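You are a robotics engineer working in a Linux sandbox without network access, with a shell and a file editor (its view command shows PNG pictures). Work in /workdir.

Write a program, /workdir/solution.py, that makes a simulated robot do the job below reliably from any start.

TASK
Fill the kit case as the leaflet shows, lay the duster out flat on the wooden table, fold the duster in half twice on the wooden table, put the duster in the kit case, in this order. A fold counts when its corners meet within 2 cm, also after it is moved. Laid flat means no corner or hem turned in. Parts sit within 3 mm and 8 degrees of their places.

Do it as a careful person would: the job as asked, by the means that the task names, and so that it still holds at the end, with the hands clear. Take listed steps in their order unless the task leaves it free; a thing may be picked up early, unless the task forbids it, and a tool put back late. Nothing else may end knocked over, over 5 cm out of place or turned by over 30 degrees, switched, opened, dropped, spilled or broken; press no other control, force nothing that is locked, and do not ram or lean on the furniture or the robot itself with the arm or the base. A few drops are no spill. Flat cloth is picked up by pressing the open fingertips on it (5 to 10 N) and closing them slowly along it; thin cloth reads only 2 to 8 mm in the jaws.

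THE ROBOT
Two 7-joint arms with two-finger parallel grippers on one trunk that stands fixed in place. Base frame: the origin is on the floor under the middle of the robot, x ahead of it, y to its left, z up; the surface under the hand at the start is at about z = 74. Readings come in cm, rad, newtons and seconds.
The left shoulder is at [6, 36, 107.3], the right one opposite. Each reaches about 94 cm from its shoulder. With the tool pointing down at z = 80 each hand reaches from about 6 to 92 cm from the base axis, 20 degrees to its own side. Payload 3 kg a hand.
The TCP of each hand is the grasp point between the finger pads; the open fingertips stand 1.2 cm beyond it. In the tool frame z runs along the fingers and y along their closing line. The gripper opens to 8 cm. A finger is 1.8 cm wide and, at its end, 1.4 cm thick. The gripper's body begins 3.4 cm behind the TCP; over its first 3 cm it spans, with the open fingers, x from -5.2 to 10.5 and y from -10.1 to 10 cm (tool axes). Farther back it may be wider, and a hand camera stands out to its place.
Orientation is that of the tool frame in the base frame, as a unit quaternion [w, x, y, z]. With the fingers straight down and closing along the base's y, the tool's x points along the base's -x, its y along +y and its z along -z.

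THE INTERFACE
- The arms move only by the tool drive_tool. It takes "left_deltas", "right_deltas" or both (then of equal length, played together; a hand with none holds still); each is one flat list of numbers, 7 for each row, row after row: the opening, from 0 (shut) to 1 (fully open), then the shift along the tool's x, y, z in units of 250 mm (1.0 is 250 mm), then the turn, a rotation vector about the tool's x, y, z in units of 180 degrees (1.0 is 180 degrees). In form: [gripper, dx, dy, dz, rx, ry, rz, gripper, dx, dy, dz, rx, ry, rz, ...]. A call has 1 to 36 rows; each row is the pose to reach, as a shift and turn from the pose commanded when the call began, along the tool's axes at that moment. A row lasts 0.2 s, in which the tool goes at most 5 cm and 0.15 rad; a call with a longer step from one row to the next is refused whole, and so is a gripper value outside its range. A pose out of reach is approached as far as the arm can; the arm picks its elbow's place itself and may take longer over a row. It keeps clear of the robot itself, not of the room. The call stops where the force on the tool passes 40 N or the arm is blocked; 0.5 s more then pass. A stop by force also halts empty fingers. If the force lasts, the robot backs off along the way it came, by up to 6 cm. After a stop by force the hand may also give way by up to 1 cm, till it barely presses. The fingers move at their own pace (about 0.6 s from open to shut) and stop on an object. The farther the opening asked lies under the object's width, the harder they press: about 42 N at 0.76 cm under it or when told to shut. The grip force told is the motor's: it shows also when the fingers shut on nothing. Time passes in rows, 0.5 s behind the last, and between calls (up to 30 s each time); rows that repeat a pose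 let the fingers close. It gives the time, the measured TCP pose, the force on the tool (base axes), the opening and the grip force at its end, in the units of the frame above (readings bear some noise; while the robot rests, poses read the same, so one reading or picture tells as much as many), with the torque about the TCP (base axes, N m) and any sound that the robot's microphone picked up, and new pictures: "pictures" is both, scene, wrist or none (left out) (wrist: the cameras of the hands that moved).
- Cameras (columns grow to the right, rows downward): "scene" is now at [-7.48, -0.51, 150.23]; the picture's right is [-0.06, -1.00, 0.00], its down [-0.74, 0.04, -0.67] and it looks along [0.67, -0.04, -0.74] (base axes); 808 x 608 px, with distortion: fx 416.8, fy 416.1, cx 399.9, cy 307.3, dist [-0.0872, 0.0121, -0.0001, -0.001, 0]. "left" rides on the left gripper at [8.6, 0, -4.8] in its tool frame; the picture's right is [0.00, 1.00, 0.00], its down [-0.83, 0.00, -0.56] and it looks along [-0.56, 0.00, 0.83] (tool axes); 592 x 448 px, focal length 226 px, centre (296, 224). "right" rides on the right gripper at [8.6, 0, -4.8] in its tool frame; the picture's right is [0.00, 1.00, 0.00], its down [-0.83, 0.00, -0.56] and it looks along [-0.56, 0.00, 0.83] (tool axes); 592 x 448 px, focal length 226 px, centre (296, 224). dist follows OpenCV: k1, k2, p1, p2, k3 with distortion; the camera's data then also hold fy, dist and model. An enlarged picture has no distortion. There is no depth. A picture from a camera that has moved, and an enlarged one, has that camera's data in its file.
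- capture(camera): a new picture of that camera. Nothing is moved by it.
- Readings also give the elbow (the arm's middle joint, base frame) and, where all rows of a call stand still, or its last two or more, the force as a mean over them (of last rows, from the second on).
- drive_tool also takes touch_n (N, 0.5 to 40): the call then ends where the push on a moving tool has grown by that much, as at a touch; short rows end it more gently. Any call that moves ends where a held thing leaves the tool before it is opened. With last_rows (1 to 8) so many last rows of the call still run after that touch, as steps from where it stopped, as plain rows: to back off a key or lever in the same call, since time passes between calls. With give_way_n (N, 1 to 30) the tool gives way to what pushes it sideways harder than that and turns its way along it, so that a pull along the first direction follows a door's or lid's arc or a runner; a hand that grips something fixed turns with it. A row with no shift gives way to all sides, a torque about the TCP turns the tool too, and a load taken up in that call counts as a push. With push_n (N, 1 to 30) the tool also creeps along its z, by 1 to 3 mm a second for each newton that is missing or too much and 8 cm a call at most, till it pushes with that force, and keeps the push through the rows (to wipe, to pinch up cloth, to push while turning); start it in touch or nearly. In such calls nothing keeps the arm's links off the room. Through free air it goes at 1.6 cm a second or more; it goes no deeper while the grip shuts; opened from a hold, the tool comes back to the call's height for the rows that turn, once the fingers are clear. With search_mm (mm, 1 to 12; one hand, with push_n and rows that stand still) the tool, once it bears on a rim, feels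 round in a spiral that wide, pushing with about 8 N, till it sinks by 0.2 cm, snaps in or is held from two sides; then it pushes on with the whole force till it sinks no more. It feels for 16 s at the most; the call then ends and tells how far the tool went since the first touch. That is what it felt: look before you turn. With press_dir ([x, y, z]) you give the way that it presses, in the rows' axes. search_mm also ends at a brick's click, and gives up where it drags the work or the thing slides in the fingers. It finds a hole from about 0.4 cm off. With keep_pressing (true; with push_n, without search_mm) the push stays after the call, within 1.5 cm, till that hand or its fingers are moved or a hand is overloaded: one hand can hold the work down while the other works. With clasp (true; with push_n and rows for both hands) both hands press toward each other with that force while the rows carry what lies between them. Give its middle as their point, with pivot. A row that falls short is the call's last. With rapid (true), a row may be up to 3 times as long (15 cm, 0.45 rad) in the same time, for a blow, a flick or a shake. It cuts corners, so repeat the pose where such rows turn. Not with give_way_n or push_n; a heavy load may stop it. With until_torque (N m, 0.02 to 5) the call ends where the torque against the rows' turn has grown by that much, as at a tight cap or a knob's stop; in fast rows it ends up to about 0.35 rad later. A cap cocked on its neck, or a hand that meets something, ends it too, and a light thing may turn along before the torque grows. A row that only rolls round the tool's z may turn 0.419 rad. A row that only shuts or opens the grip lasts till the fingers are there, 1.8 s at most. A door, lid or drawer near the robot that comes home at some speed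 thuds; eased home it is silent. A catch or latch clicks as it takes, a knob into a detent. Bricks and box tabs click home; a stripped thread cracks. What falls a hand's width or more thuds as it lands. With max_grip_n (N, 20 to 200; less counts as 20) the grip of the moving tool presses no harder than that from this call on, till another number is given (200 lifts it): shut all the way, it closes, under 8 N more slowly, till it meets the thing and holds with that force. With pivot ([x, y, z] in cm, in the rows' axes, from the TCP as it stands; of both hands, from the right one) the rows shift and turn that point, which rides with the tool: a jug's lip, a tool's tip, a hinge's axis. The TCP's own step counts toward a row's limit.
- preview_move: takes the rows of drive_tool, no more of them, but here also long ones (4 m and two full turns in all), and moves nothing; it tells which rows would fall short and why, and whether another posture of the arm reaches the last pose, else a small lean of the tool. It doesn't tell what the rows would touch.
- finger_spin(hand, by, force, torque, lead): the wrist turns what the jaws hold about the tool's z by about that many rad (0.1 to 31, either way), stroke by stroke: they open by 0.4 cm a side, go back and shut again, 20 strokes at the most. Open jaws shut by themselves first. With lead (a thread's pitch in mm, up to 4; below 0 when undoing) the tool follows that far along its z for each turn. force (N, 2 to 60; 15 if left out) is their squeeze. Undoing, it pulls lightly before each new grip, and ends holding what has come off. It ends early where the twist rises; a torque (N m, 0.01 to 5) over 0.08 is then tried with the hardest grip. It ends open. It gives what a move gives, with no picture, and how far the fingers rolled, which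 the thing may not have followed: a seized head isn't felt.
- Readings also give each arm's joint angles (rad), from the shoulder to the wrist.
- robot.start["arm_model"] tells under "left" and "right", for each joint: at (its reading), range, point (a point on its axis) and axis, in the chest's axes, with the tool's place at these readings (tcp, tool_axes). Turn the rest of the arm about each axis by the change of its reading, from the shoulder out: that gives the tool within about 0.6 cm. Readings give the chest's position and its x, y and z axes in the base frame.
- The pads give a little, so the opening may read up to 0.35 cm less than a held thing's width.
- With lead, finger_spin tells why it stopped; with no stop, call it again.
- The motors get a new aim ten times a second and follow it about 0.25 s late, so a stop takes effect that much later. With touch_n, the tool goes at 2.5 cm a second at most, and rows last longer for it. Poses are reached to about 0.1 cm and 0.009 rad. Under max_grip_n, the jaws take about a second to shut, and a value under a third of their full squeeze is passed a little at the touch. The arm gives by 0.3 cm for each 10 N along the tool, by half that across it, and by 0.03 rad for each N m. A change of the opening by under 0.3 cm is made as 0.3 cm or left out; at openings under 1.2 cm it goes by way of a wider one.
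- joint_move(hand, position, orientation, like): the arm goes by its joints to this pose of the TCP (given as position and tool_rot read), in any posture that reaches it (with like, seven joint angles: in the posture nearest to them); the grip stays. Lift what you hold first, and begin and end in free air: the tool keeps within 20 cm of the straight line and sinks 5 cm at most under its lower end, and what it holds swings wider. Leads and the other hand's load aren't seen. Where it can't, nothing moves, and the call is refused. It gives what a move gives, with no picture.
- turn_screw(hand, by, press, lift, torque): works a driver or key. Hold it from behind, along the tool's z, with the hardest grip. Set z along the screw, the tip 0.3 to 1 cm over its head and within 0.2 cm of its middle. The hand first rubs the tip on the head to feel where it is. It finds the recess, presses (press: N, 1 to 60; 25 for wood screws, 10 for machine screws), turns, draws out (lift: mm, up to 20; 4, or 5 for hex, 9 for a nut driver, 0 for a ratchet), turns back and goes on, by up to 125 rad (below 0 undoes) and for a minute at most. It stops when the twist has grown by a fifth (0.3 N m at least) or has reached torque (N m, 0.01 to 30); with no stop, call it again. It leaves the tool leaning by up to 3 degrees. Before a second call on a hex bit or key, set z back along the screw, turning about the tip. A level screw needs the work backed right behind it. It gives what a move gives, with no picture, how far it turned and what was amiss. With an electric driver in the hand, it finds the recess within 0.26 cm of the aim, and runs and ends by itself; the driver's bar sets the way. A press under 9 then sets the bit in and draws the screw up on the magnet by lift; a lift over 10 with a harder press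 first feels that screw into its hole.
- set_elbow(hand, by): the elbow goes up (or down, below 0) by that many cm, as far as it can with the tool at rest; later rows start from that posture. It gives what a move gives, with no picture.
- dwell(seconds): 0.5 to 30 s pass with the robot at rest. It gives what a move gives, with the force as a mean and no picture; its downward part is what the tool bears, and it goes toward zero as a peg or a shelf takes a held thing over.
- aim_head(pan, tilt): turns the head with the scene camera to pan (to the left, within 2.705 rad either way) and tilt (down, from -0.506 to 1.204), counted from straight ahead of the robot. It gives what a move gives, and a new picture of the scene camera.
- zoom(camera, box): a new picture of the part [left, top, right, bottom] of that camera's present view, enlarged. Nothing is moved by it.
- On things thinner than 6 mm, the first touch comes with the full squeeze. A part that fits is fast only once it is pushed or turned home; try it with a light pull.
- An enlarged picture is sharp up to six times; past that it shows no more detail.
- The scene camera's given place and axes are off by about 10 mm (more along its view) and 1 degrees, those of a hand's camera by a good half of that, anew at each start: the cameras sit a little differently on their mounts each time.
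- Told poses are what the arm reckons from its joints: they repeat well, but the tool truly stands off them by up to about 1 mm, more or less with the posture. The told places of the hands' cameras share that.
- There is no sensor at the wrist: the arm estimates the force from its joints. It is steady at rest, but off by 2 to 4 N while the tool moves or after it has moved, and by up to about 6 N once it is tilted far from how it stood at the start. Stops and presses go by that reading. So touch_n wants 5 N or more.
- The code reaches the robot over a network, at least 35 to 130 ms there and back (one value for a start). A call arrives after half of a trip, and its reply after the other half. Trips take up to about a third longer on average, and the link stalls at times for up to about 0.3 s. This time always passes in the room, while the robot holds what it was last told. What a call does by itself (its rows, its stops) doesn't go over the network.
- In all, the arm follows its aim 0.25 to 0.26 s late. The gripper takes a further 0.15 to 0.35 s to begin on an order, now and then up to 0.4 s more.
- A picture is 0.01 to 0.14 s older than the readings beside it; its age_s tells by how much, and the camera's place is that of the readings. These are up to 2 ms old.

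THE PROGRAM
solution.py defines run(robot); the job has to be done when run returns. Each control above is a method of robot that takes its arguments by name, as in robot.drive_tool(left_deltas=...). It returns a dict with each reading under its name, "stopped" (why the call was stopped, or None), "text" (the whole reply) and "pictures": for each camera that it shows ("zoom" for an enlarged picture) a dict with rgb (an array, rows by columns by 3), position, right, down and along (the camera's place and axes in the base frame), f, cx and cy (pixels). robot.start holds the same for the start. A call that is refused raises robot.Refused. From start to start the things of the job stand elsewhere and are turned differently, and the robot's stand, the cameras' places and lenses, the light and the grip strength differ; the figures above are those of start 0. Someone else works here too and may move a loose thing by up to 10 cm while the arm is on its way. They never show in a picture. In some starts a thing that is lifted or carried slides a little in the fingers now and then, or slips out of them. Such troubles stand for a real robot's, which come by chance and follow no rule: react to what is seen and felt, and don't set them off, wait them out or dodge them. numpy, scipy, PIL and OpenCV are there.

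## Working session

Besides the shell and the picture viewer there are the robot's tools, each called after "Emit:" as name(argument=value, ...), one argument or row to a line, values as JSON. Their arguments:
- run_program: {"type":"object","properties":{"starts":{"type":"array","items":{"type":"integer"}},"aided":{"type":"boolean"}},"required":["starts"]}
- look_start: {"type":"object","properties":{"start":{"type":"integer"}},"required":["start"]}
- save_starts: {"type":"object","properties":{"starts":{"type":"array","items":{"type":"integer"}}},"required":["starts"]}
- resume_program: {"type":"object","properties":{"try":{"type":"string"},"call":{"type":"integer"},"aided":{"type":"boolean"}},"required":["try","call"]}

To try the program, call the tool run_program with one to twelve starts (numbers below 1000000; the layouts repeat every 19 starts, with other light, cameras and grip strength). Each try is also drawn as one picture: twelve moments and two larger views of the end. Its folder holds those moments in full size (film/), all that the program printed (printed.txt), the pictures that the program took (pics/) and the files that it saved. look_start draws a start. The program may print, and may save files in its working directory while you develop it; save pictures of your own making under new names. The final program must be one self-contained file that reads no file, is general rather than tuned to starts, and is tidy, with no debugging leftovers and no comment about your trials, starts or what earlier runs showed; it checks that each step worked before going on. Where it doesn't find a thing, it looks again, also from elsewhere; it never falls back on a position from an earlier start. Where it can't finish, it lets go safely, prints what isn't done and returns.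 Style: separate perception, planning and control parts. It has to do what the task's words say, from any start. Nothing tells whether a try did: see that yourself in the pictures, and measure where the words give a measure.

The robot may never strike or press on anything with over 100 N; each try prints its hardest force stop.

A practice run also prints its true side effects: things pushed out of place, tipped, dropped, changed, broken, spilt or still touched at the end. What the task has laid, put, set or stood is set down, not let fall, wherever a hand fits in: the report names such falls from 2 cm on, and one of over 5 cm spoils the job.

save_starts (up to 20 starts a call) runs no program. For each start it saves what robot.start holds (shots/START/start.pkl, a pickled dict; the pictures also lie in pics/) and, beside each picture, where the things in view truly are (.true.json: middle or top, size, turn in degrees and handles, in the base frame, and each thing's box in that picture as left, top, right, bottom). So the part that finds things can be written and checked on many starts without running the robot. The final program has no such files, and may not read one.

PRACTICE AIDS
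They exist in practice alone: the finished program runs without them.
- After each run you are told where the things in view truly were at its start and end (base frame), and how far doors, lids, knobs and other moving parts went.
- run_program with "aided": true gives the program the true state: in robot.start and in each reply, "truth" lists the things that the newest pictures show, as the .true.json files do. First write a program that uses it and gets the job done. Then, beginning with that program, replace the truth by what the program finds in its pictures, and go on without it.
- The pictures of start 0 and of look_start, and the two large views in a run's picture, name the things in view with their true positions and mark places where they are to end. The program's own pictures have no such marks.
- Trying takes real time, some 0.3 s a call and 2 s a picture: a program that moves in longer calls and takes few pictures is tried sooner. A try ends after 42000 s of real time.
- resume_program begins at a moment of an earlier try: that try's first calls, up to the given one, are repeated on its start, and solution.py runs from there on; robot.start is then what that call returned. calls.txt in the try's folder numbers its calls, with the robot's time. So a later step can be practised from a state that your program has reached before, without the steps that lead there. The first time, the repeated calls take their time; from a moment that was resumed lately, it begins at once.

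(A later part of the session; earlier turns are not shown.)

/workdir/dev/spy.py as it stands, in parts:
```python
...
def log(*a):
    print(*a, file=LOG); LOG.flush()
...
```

```bash
cd /workdir && python3 dev/seq.py 068 | cut -c1-620
```

```text
0: 218 D412 [11]t442 [-14~4]a432 [1p~4]a372 D425 [-20]t479 [46~4]a460 [-11p~4]a373 [-93*~4]a413 D349 [5]t375 D450 [-7]t788 [76*~4]a636 [41~4]a633 [103*~4]a716 D352 [22]t570 [85*~4]a592 [93*p~4]a505 f476 [-75*~4]
1: 213 D342 [-32]t453 [14~4]a1064/1.0 s1103/0.4 F556@241 (0.33,0.44) G297 {ta 3.5} 296 D269 [-11]t271 D346 [14]t329 [34~4]a429 [-35p]t509 f512 [50]a504 [-1p]a437 f362 f361 D439 [8]t413 [-23~4]a746 [99*]CF a361 D316 [12]t312 D374 [-28]
2: 223 D345 [-43]t552 [24~4]a1006 s1041 s1042 f1025 [-101*~2]a1003 s1020 s1051 [-81*~4]a1001 s1089/0.5 F562@399 (0.41,0.34) G312 {ta 4.7} 312 D316 [17]t416 [17~4]a466 [-3p~2]a424 [-48]t526 D444 [-11]t409 [-25~4]a788 f788 [91*~2]a955 s1071/0.9 s1099/0.6 F555@1021 (0.41,0.44) G303 {ta 3.2}
3: 222 D490 [10]t382 [7~6]a659 [-100*~6]a509 [-8p]t743 f669 [103*~2]a851 f821 [85*~6]a434 [35p]a493 f485 [48]t730 D573 [17]t325 [-34~6]a504 [5p~4]a781 [-70*~6]CF a178 D443 [2]t408 [-43*~6]a604 f514 [-42]t897 [-93*~6]a810 [-81*~6]CF
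4: 243 D402 [-2]t367 [-28~6]a441 [5p~6]a434 D538 [-14]t548 [93*~4]a842 s928 s928 f908 [-98*~4]a992 s1055 s1067/0.8 [-83*~6]a947 s1027 s1038 f1002 [-87*~6]a902 s1005 s1021 f963 [-89*~6]a943 s1029 f993 [-83*~6]a733 D423 [-5]t376 D289 [-2]
5: 202 D400 [28]t419 [24~2]a538 [114*p]a453 f443 [40]t676 [77*~2]a996 s1058/1.1 s1078/1.1 [90*~2]a1066/1.1 s1104/0.3 F559@536 (0.4,0.36) G290 {ta 3.9} 290 D409 [-5]t466 [-40~6]a743 [97*]a471 D329 [24]t610 [-24~6]a851 s1044 s1063/0.7 F507@1029 (0.38,0.55) G274 {ta 3.2}
6: 237 D499 [14]t518 [55]CF a211 D398 [-18]t390 [-27]a550 [3p]a782 f738 [-87*]a644 [64]a477 [-6p]a430 D510 [-4]t789 [69]a1022 s1092/0.3 F553@660 (0.45,0.35) G278 {ta 2.8} 278 D397 [-13]t499 [80*]a573 [-117*p]a936 s989 s995 [-92*]
7: 251 D398 [-10]t555 [-52~4]CF a293 D323 [5]t619 [-36~4]a604 [60~4]a598 [-37p~4]a675 f557 f559 [19p~4]a475 [16]t732 [58~4]a888 f873 [-95*~4]CF a280 D436 [12]t555 [-32~4]a1009 s1071/0.7 F546@882 (0.4,0.42) G286 {ta 4.9}
8: 245 D356 [9]t654 [2~2]a1038 s1054 s1081/1.2 [99*~2]a1068/1.1 s1107/0.5 F555@323 (0.48,0.32) G320 {ta 6.3} 321 D359 [22]t758 [29~2]a1007 s1096/0.3 F548@637 (0.45,0.38) G287 {ta 3.4} 288 D420 [-2]t762 f724 [-117*~2]a571 [-44p~2]a629 f612 [109*~2]
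9: 224 D447 [14]t440 f421 [13]t566 [-24p~4]a912 s1003 s994 [-98*~4]a1064/0.9 s1104/0.8 s1108/0.9 f986 [103*~4]a1003 f992 [87*~4]a934 s1077/1.0 s1096/0.4 F558@614 (0.36,0.31) G293 {ta 3.6} 293 D374 [21]t514 [110*~4]a942 s960 s970 f960 [90*~4]a609 [-82*~4]
12: 228 D361 [0]t560 [58*~4]a750 f719 [-93*~4]a974 s1015 s1058/1.1 [-91*~4]a1010 s1047 s1059/1.3 f1047 [-98*~4]a1004 s1065/1.6 s1102/0.2 F549@548 (0.39,0.46) G314 {ta 5.6} 314 D279 [32]t282 D304 [-18]CF t397 D354 [1]t410 [-35~4]a395 f365 [-35p]t595 [-93*~4]
15: 235 D441 [22]t453 D456 [-9]t688 [55~4]a695 [105*~4]a419 [-93*p~4]a356 D370 [-5]t378 [11]t414 [-28p~4]CF a352 D303 [-7]t470 [47*~6]a888 s1051 s1074/0.5 F553@802 (0.54,0.35) G308 {ta 4.0}
```

```bash
cd /workdir && cat > dev/t_land.py <<'E'
import glob,re,sys,ast,numpy as np
np.set_printoptions(precision=1,suppress=True,linewidth=200)
for d in sorted(glob.glob(f'runs/{sys.argv[1]}_*'),key=lambda d:int(d.split('start')[1].split('_')[0])):
    flat=None; last=None
    for l in open(d+'/log.txt'):
        m=re.match(r'LOOK (\d+) (\S+) t (\S+) call (\d+) area (\d+) short (\S+) (\(.*\))',l)
        if m:
            c=np.array(ast.literal_eval(m[7])[0])
            if m[2]=='fold1':
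                o=np.argsort(last[:,0]); N=sorted(o[:2],key=lambda k:-last[k,1]); F=sorted(o[2:],key=lambda k:-last[k,1]); order=[N[0],F[0],F[1],N[1]]; s=c[order]
                print(d[5:],'call',m[4],'over',over,'recess L/R',(s[0]-s[1])[:2],(s[3]-s[2])[:2])
            if m[2]=='fold2': s=c[order]; print('      end  ',*(s-np.r_[s[1:3,:2].mean(0),74]),'max',round(max(np.linalg.norm(a-b) for a in s for b in s),1),m[5])
            last=c
        elif l.startswith('OVER'): over=l.split()[1]
        elif l.startswith('PINCH fold2'): print('      w',re.findall(r"': ([\d.]+)",l))
        elif l.startswith('PHASE'):
            name=l.split()[1]; s=np.array(ast.literal_eval(l[l.index('[['):l.index(']]')+2]))[order]
            if name=='hang': h=s-s[1:3].mean(0)
            else: print(f'      {name:5s} hang dz',h[:,2],'dx',h[:,0],'dy',h[:,1],'| laid dx',(s-s[1:3].mean(0))[:,0],'dy',(s-s[1:3].mean(0))[:,1],'max',round(max(np.linalg.norm(a-b) for a in s for b in s),1))
E
python3 dev/t_land.py 068
```

```text
068_start1 call 124 over 6.0 recess L/R [ 1.3 -0.7] [ 0.7 -0.1]
      w ['0.33', '0.44']
      none  hang dz [ 1.6  0.7 -0.6  1.9] dx [ 3.1  0.2 -0.2 -1.2] dy [-0.3  1.2 -1.2  1.1] | laid dx [ 4.3  1.2 -1.2  1.1] dy [-1.   1.4 -1.4  1.1] max 5.5
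      deep  hang dz [ 1.9  0.4 -0.4  2.7] dx [ 2.2  0.  -0.  -1.8] dy [-1.2  1.2 -1.2  1.8] | laid dx [ 1.9  0.8 -0.9  1.8] dy [ 0.8  1.3 -1.3  1.4] max 3.8
      entry hang dz [ 1.3  0.5 -0.5  2.2] dx [ 2.1  0.4 -0.4 -1.2] dy [ 0.2  1.2 -1.2  1.7] | laid dx [ 1.9  0.5 -0.6  1.4] dy [ 1.2  1.2 -1.2  1.5] max 3.5
      std   hang dz [ 1.6  0.1 -0.2  2.3] dx [ 2.9 -0.1  0.1 -0.8] dy [ 0.7  1.1 -1.1  2. ] | laid dx [ 2.2  0.3 -0.3  1.7] dy [ 1.5  1.1 -1.1  1.8] max 3.6
      end   [2.1 1.5 0.1] [0.2 1.1 0.1] [-0.2 -1.1  0.1] [1.6 1.8 0.4] max 3.5 297
068_start2 call 230 over 4.5 recess L/R [ 0.  -1.4] [ 1.5 -0.9]
      w ['0.41', '0.34']
      deep  hang dz [ 1.8 -2.   2.   2.9] dx [ 0.3  0.2 -0.2 -1.9] dy [ 1.9  0.5 -0.4 -0.2] | laid dx [ 2.6 -1.6  1.6  1.9] dy [ 2.4  0.1 -0.  -0.2] max 4.8
      std   hang dz [ 1.6 -1.8  1.9  2.7] dx [ 0.8 -0.2  0.2 -1.1] dy [ 1.9  0.5 -0.6 -0.2] | laid dx [ 2.3 -1.7  1.7  1.7] dy [ 2.5  0.2 -0.2 -0.2] max 4.6
      none  hang dz [ 1.8 -2.   2.   2.9] dx [ 0.5  0.2 -0.1 -1.5] dy [ 2.   0.5 -0.6  0. ] | laid dx [ 3.9 -1.8  1.8  1.8] dy [ 0.3  0.2 -0.2 -0.2] max 5.7
      entry hang dz [ 2.8 -2.   2.   2.8] dx [ 1.2  0.2 -0.2 -1.7] dy [ 0.3  0.5 -0.5  0. ] | laid dx [ 2.4 -1.8  1.8  1.6] dy [ 2.3  0.2 -0.2 -0.3] max 4.6
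      end   [2.4 2.4 0.1] [-1.8  0.2  0.7] [ 1.8 -0.2  0.4] [ 1.8 -0.3  1.1] max 4.7 312
068_start2 call 530 over 6.0 recess L/R [ 1.6 -0.7] [1. 0.]
      w ['0.41', '0.44']
      entry hang dz [ 0.  -0.3  0.3  1.4] dx [ 2.2  0.9 -0.9 -2.5] dy [-2.6 -0.2  0.2 -0.1] | laid dx [ 0.2  0.3 -0.3  0.4] dy [-1.6 -0.1  0.1  0. ] max 2.1
      none  hang dz [-0.1 -0.5  0.6  2. ] dx [ 1.6  0.5 -0.5 -2.2] dy [-2.3 -0.4  0.4  0.4] | laid dx [ 1.3 -0.2  0.2  0.9] dy [-1.6 -0.4  0.5  0.5] max 2.4
      std   hang dz [ 0.6 -0.3  0.3  2.6] dx [ 2.5  0.4 -0.3 -1.3] dy [-1.4 -0.2  0.1  1.3] | laid dx [ 1.5 -0.1  0.1  2.2] dy [-0.7 -0.2  0.2  1.5] max 3.0
      deep  hang dz [ 0.7 -0.2  0.2  2.8] dx [ 2.2  0.4 -0.5 -1.5] dy [-1.2  0.   0.   1.6] | laid dx [ 1.5 -0.1  0.1  2.1] dy [-0.4 -0.1  0.1  1.9] max 3.1
      end   [ 1.5 -0.4  0.1] [-0.1 -0.1  0.1] [0.1 0.1 0.9] [2.2 1.9 0.7] max 3.2 303
068_start5 call 287 over 6.0 recess L/R [1.2 0.2] [0.8 0.6]
      w ['0.4', '0.36']
      std   hang dz [-0.1 -0.   0.   3.5] dx [ 0.4  0.4 -0.4 -2.9] dy [-0.9  0.1 -0.1  0.1] | laid dx [ 0.1 -0.2  0.1  3.4] dy [-0.9 -0.1  0.1  0.4] max 4.0
      none  hang dz [-0.2 -0.2  0.1  3.5] dx [ 0.3  0.3 -0.3 -2.4] dy [-0.8  0.  -0.1  0. ] | laid dx [ 0.6 -0.2  0.2  2.5] dy [-0.9 -0.3  0.3  0.4] max 3.1
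      deep  hang dz [-0.4 -0.2  0.2  3.4] dx [ 0.2  0.2 -0.2 -2. ] dy [-0.7  0.1 -0.   0.2] | laid dx [ 0.  -0.1  0.1  2.8] dy [-0.9 -0.2  0.1  0.3] max 3.4
      entry hang dz [ 0.6  0.9 -0.9  2.8] dx [ 0.5  0.4 -0.4 -2.6] dy [ 0.7  1.3 -1.3 -0.1] | laid dx [ 1.2  1.  -1.   2. ] dy [ 1.1  1.7 -1.7  0.3] max 4.0
      end   [1.2 1.2 0.1] [1.  1.7 0.2] [-1.  -1.7  0.1] [1.9 0.4 1.6] max 3.9 290
068_start5 call 540 over 6.0 recess L/R [2.3 0.7] [-0.8  1.4]
      w ['0.38', '0.55']
      none  hang dz [ 0.2  0.6 -0.6  1.9] dx [ 0.6  1.1 -1.1 -2.2] dy [-0.2  1.2 -1.2  0.7] | laid dx [ 1.8  0.9 -0.9  0.6] dy [-1.5  1.1 -1.1  0.8] max 2.8
      std   hang dz [ 0.4  0.5 -0.5  2. ] dx [ 0.6  0.9 -0.9 -2.2] dy [-0.4  1.2 -1.2  0.9] | laid dx [ 1.3  0.7 -0.7  1.1] dy [ 0.6  1.5 -1.6  0.9] max 3.4
      entry hang dz [ 0.5  0.5 -0.4  2.2] dx [ 0.5  0.9 -0.9 -2.8] dy [-0.2  1.2 -1.2  0.9] | laid dx [ 1.2  0.7 -0.7  1. ] dy [ 0.8  1.6 -1.6  1. ] max 3.5
      deep  hang dz [ 0.3  0.5 -0.5  2. ] dx [ 0.8  0.9 -0.8 -1.8] dy [-0.1  1.3 -1.3  0.9] | laid dx [ 1.2  0.5 -0.5  1.2] dy [ 0.8  1.5 -1.5  1. ] max 3.1
      end   [1.1 0.9 0.2] [0.5 1.4 0.4] [-0.5 -1.4  0.1] [1.1 1.3 0.8] max 3.2 274
068_start6 call 344 over 6.0 recess L/R [ 0.6 -0.2] [0.8 0.2]
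      w ['0.45', '0.35']
      none  hang dz [-0.   0.  -0.   1.5] dx [ 0.6  0.8 -0.8 -1.3] dy [-0.6 -0.1  0.2 -0.4] | laid dx [ 0.8  0.4 -0.4 -0.2] dy [-0.8  0.   0.  -0.5] max 1.4
      deep  hang dz [-0.1  0.   0.   2.9] dx [ 0.6  0.8 -0.8 -0.9] dy [-0.7 -0.2  0.2  0.6] | laid dx [ 0.5  0.1 -0.1  1. ] dy [-0.5  0.1 -0.1  0.1] max 1.2
      entry hang dz [-0.  0. -0.  2.] dx [ 0.9  0.9 -0.9 -1.3] dy [-0.3  0.1 -0.   0.1] | laid dx [ 0.4  0.3 -0.3  1.1] dy [-0.3  0.2 -0.2  0.1] max 1.5
      std   hang dz [-0.4 -0.3  0.3  3.1] dx [ 1.1  1.1 -1.1 -1.3] dy [-0.6 -0.2  0.2  0.7] | laid dx [ 0.1 -0.1  0.1  2.5] dy [-0.6 -0.2  0.2  0.8] max 2.8
      end   [ 0.1 -0.5  0.1] [-0.1 -0.2  0.2] [0.1 0.2 0.3] [2.5 0.8 0.5] max 2.8 278
068_start7 call 415 over 6.0 recess L/R [0.9 0.2] [1.  0.2]
      w ['0.4', '0.42']
      deep  hang dz [ 0.6  0.7 -0.7  2.8] dx [ 0.6  0.5 -0.5 -1. ] dy [ 0.3  1.3 -1.3 -0.6] | laid dx [ 1.   0.7 -0.7  1. ] dy [ 0.3  1.1 -1.1 -0.3] max 2.6
      entry hang dz [ 0.3  0.6 -0.7  2.8] dx [ 0.5  0.2 -0.2 -0.6] dy [ 0.5  1.2 -1.2 -0.5] | laid dx [ 0.8  0.6 -0.6  2. ] dy [ 0.3  1.  -1.   0.2] max 2.9
      none  hang dz [ 0.6  1.  -1.   2.2] dx [ 0.3  0.1 -0.1 -0.3] dy [ 1.2  1.8 -1.8 -0.7] | laid dx [ 2.3  1.5 -1.5  1.3] dy [ 1.3  1.8 -1.8  0.3] max 4.9
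      std   hang dz [ 0.8  1.2 -1.2  2.3] dx [ 0.6  0.5 -0.5 -0.1] dy [ 1.2  1.8 -1.9 -0.4] | laid dx [ 1.2  1.2 -1.2  1.5] dy [ 1.5  2.1 -2.1  0.4] max 4.9
      end   [1.4 1.4 0.1] [1.3 2.1 0.5] [-1.3 -2.   0.4] [1.4 0.3 0.5] max 4.9 286
068_start8 call 184 over 6.0 recess L/R [-0.9 -0.6] [ 1.2 -0.4]
      w ['0.48', '0.32']
      std   hang dz [ 1.5 -1.4  1.3  2.9] dx [ 0.3  1.2 -1.1 -1.1] dy [ 1.6 -0.6  0.5  0.5] | laid dx [ 2.7 -1.6  1.6  2.3] dy [ 1.7 -0.5  0.6  0.1] max 4.8
      deep  hang dz [ 1.5 -2.2  2.1  3. ] dx [ 2.6  0.5 -0.5 -0.5] dy [ 1.4 -0.5  0.5  0.2] | laid dx [ 3.1 -1.8  1.8  2.2] dy [ 2.6 -0.7  0.7  0.3] max 5.9
      entry hang dz [ 1.3 -1.7  1.7  2.8] dx [ 1.4  1.8 -1.8 -2.1] dy [ 1.7 -0.6  0.6  0.4] | laid dx [ 3.  -1.8  1.8  2.3] dy [ 2.6 -0.8  0.8  0.4] max 5.9
      none  hang dz [ 1.4 -1.7  1.7  2.8] dx [ 1.1  1.9 -1.8 -2.1] dy [ 1.8 -0.7  0.7  0.3] | laid dx [ 3.4 -1.9  1.9  2.2] dy [ 2.9 -0.9  0.9  0.5] max 6.5
      end   [3.2 3.  0.1] [-1.7 -0.8  0.1] [1.7 0.8 0.3] [2.2 0.8 0.5] max 6.3 320
068_start8 call 332 over 6.0 recess L/R [ 1.1 -1.1] [ 0.9 -0.8]
      w ['0.45', '0.38']
      entry hang dz [0.8 0.  0.  1. ] dx [ 1.5  0.2 -0.2 -1.3] dy [ 0.   1.7 -1.7 -1.7] | laid dx [ 0.7  0.1 -0.   0.1] dy [ 1.   1.5 -1.5 -1.4] max 3.0
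      deep  hang dz [-0.5 -0.3  0.3  1. ] dx [ 1.2  0.3 -0.3 -0.5] dy [-0.6  1.6 -1.5 -1.6] | laid dx [ 0.9 -0.1  0.1  0.1] dy [ 1.4  1.5 -1.4 -1.4] max 3.0
      std   hang dz [ 0.  -0.3  0.3  1. ] dx [ 0.8 -0.2  0.2  0.2] dy [-0.2  1.4 -1.4 -1.4] | laid dx [ 1.  -0.4  0.4  0.5] dy [ 1.5  1.5 -1.5 -1.5] max 3.2
      none  hang dz [ 0.2 -0.1  0.2  1. ] dx [ 0.9 -0.1  0.2  0.2] dy [ 0.2  1.8 -1.8 -1.3] | laid dx [ 1.4 -0.1  0.1  0.3] dy [ 1.6  1.8 -1.8 -1.4] max 3.6
      end   [1.2 1.4 0.2] [-0.2  1.6  0.3] [ 0.2 -1.7  0.9] [ 0.4 -1.4  1.1] max 3.4 287
068_start9 call 355 over 4.5 recess L/R [ 1.  -0.6] [0.6 0.3]
      w ['0.36', '0.31']
      std   hang dz [ 1.2  0.5 -0.4  1.6] dx [ 0.7  0.8 -0.8 -2.9] dy [-0.9  0.8 -0.8  0. ] | laid dx [ 2.5  0.9 -0.9  1.1] dy [-0.1  0.9 -0.9  0.1] max 3.4
      none  hang dz [ 1.   0.7 -0.7  1.6] dx [ 1.   1.3 -1.3 -2.7] dy [-0.7  1.1 -1.1  0.1] | laid dx [ 3.   0.9 -0.8  1.1] dy [ 0.   1.  -1.   0.2] max 3.9
      entry hang dz [ 2.  -0.2  0.2  2.7] dx [ 1.4  0.7 -0.7 -2.1] dy [-0.1  0.3 -0.3  1. ] | laid dx [ 3.4  0.3 -0.3  2. ] dy [ 0.4  0.4 -0.4  0.6] max 3.9
      deep  hang dz [ 2.2 -0.1  0.2  2.9] dx [ 1.4  0.6 -0.6 -2. ] dy [ 0.2  0.2 -0.2  1.2] | laid dx [ 3.2  0.2 -0.2  1.9] dy [ 0.5  0.3 -0.3  0.9] max 3.6
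      end   [3.2 0.6 0.1] [0.2 0.3 0.1] [-0.2 -0.3  0.6] [1.6 1.2 1.4] max 3.6 293
068_start12 call 340 over 6.0 recess L/R [ 1.1 -1.1] [ 0.8 -0.8]
      w ['0.39', '0.46']
      deep  hang dz [ 2.2 -1.7  1.6  2.8] dx [-0.1  0.6 -0.7 -2.5] dy [ 2.3  0.2 -0.2  0.2] | laid dx [ 3.4 -1.5  1.5  1.6] dy [ 3.   0.2 -0.2 -0.2] max 5.7
      entry hang dz [ 1.5 -1.   1.   2.1] dx [-1.2  1.9 -1.9 -3.5] dy [ 2.7  0.2 -0.2  0.1] | laid dx [ 3.8 -1.5  1.6  1.9] dy [ 3.4  0.1 -0.1 -0.2] max 6.2
      std   hang dz [ 1.4 -1.3  1.3  2.1] dx [-1.4  1.9 -1.8 -3.5] dy [ 2.1  0.2 -0.2 -0.4] | laid dx [ 4.2 -1.5  1.5  1.8] dy [ 3.4  0.  -0.1 -0.2] max 6.7
      none  hang dz [ 2.3 -2.   2.   2.9] dx [-0.6  0.4 -0.4 -2.1] dy [ 2.3  0.2 -0.2 -0.2] | laid dx [ 3.1 -1.6  1.6  1.9] dy [ 2.9 -0.   0.1 -0.2] max 5.6
      end   [3.2 2.9 0.3] [-1.6  0.   0.1] [1.6 0.  0.5] [ 2.  -0.2  2.2] max 5.6 314
068_start15 call 397 over 6.0 recess L/R [ 0.6 -0.6] [ 0.7 -0.4]
      w ['0.54', '0.35']
      entry hang dz [-0.3 -0.4  0.4  0.2] dx [ 2.8  1.6 -1.7 -1.8] dy [ 0.2  1.3 -1.3 -1.6] | laid dx [ 1.3  0.   0.  -0.2] dy [ 1.4  1.2 -1.2 -1.3] max 3.3
      none  hang dz [-0.2  0.  -0.   0.5] dx [ 2.4  0.9 -0.9 -0.3] dy [ 0.2  1.8 -1.8 -1.2] | laid dx [ 1.5  0.1 -0.2 -0.1] dy [ 0.8  1.7 -1.7 -1.3] max 3.4
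      std   hang dz [-0.5  0.  -0.   0.5] dx [ 1.9  0.8 -0.8 -0.2] dy [-0.1  2.  -1.9 -1.1] | laid dx [ 1.3  0.1 -0.1  0. ] dy [ 1.3  1.8 -1.8 -1.3] max 3.6
      deep  hang dz [-0.2  0.  -0.1  0.5] dx [ 2.1  0.5 -0.5  0.2] dy [ 0.2  1.9 -1.9 -1.1] | laid dx [ 1.9  0.1 -0.1  0.3] dy [ 1.8  1.8 -1.8 -1.1] max 4.2
      end   [1.9 1.8 0.1] [0.  1.7 0.4] [-0.  -1.7  1.1] [ 0.2 -1.1  1. ] max 4.0 308
```

```bash
cd /workdir && ls && wc -l src/*.py
```

```text
__pycache__
dev
log.txt
old
pics
runs
shots
solution.py
src
start0
v
   110 src/a_geometry.py
   120 src/b_pictures.py
   171 src/c_case.py
    83 src/d_table.py
   148 src/e_sheet.py
   193 src/f_parts.py
   204 src/g_room.py
   477 src/h_plan_duster.py
   149 src/i_plan_kit.py
   160 src/k_arms.py
   127 src/m_place.py
   193 src/n_kit.py
   341 src/p_duster.py
  2476 total
```

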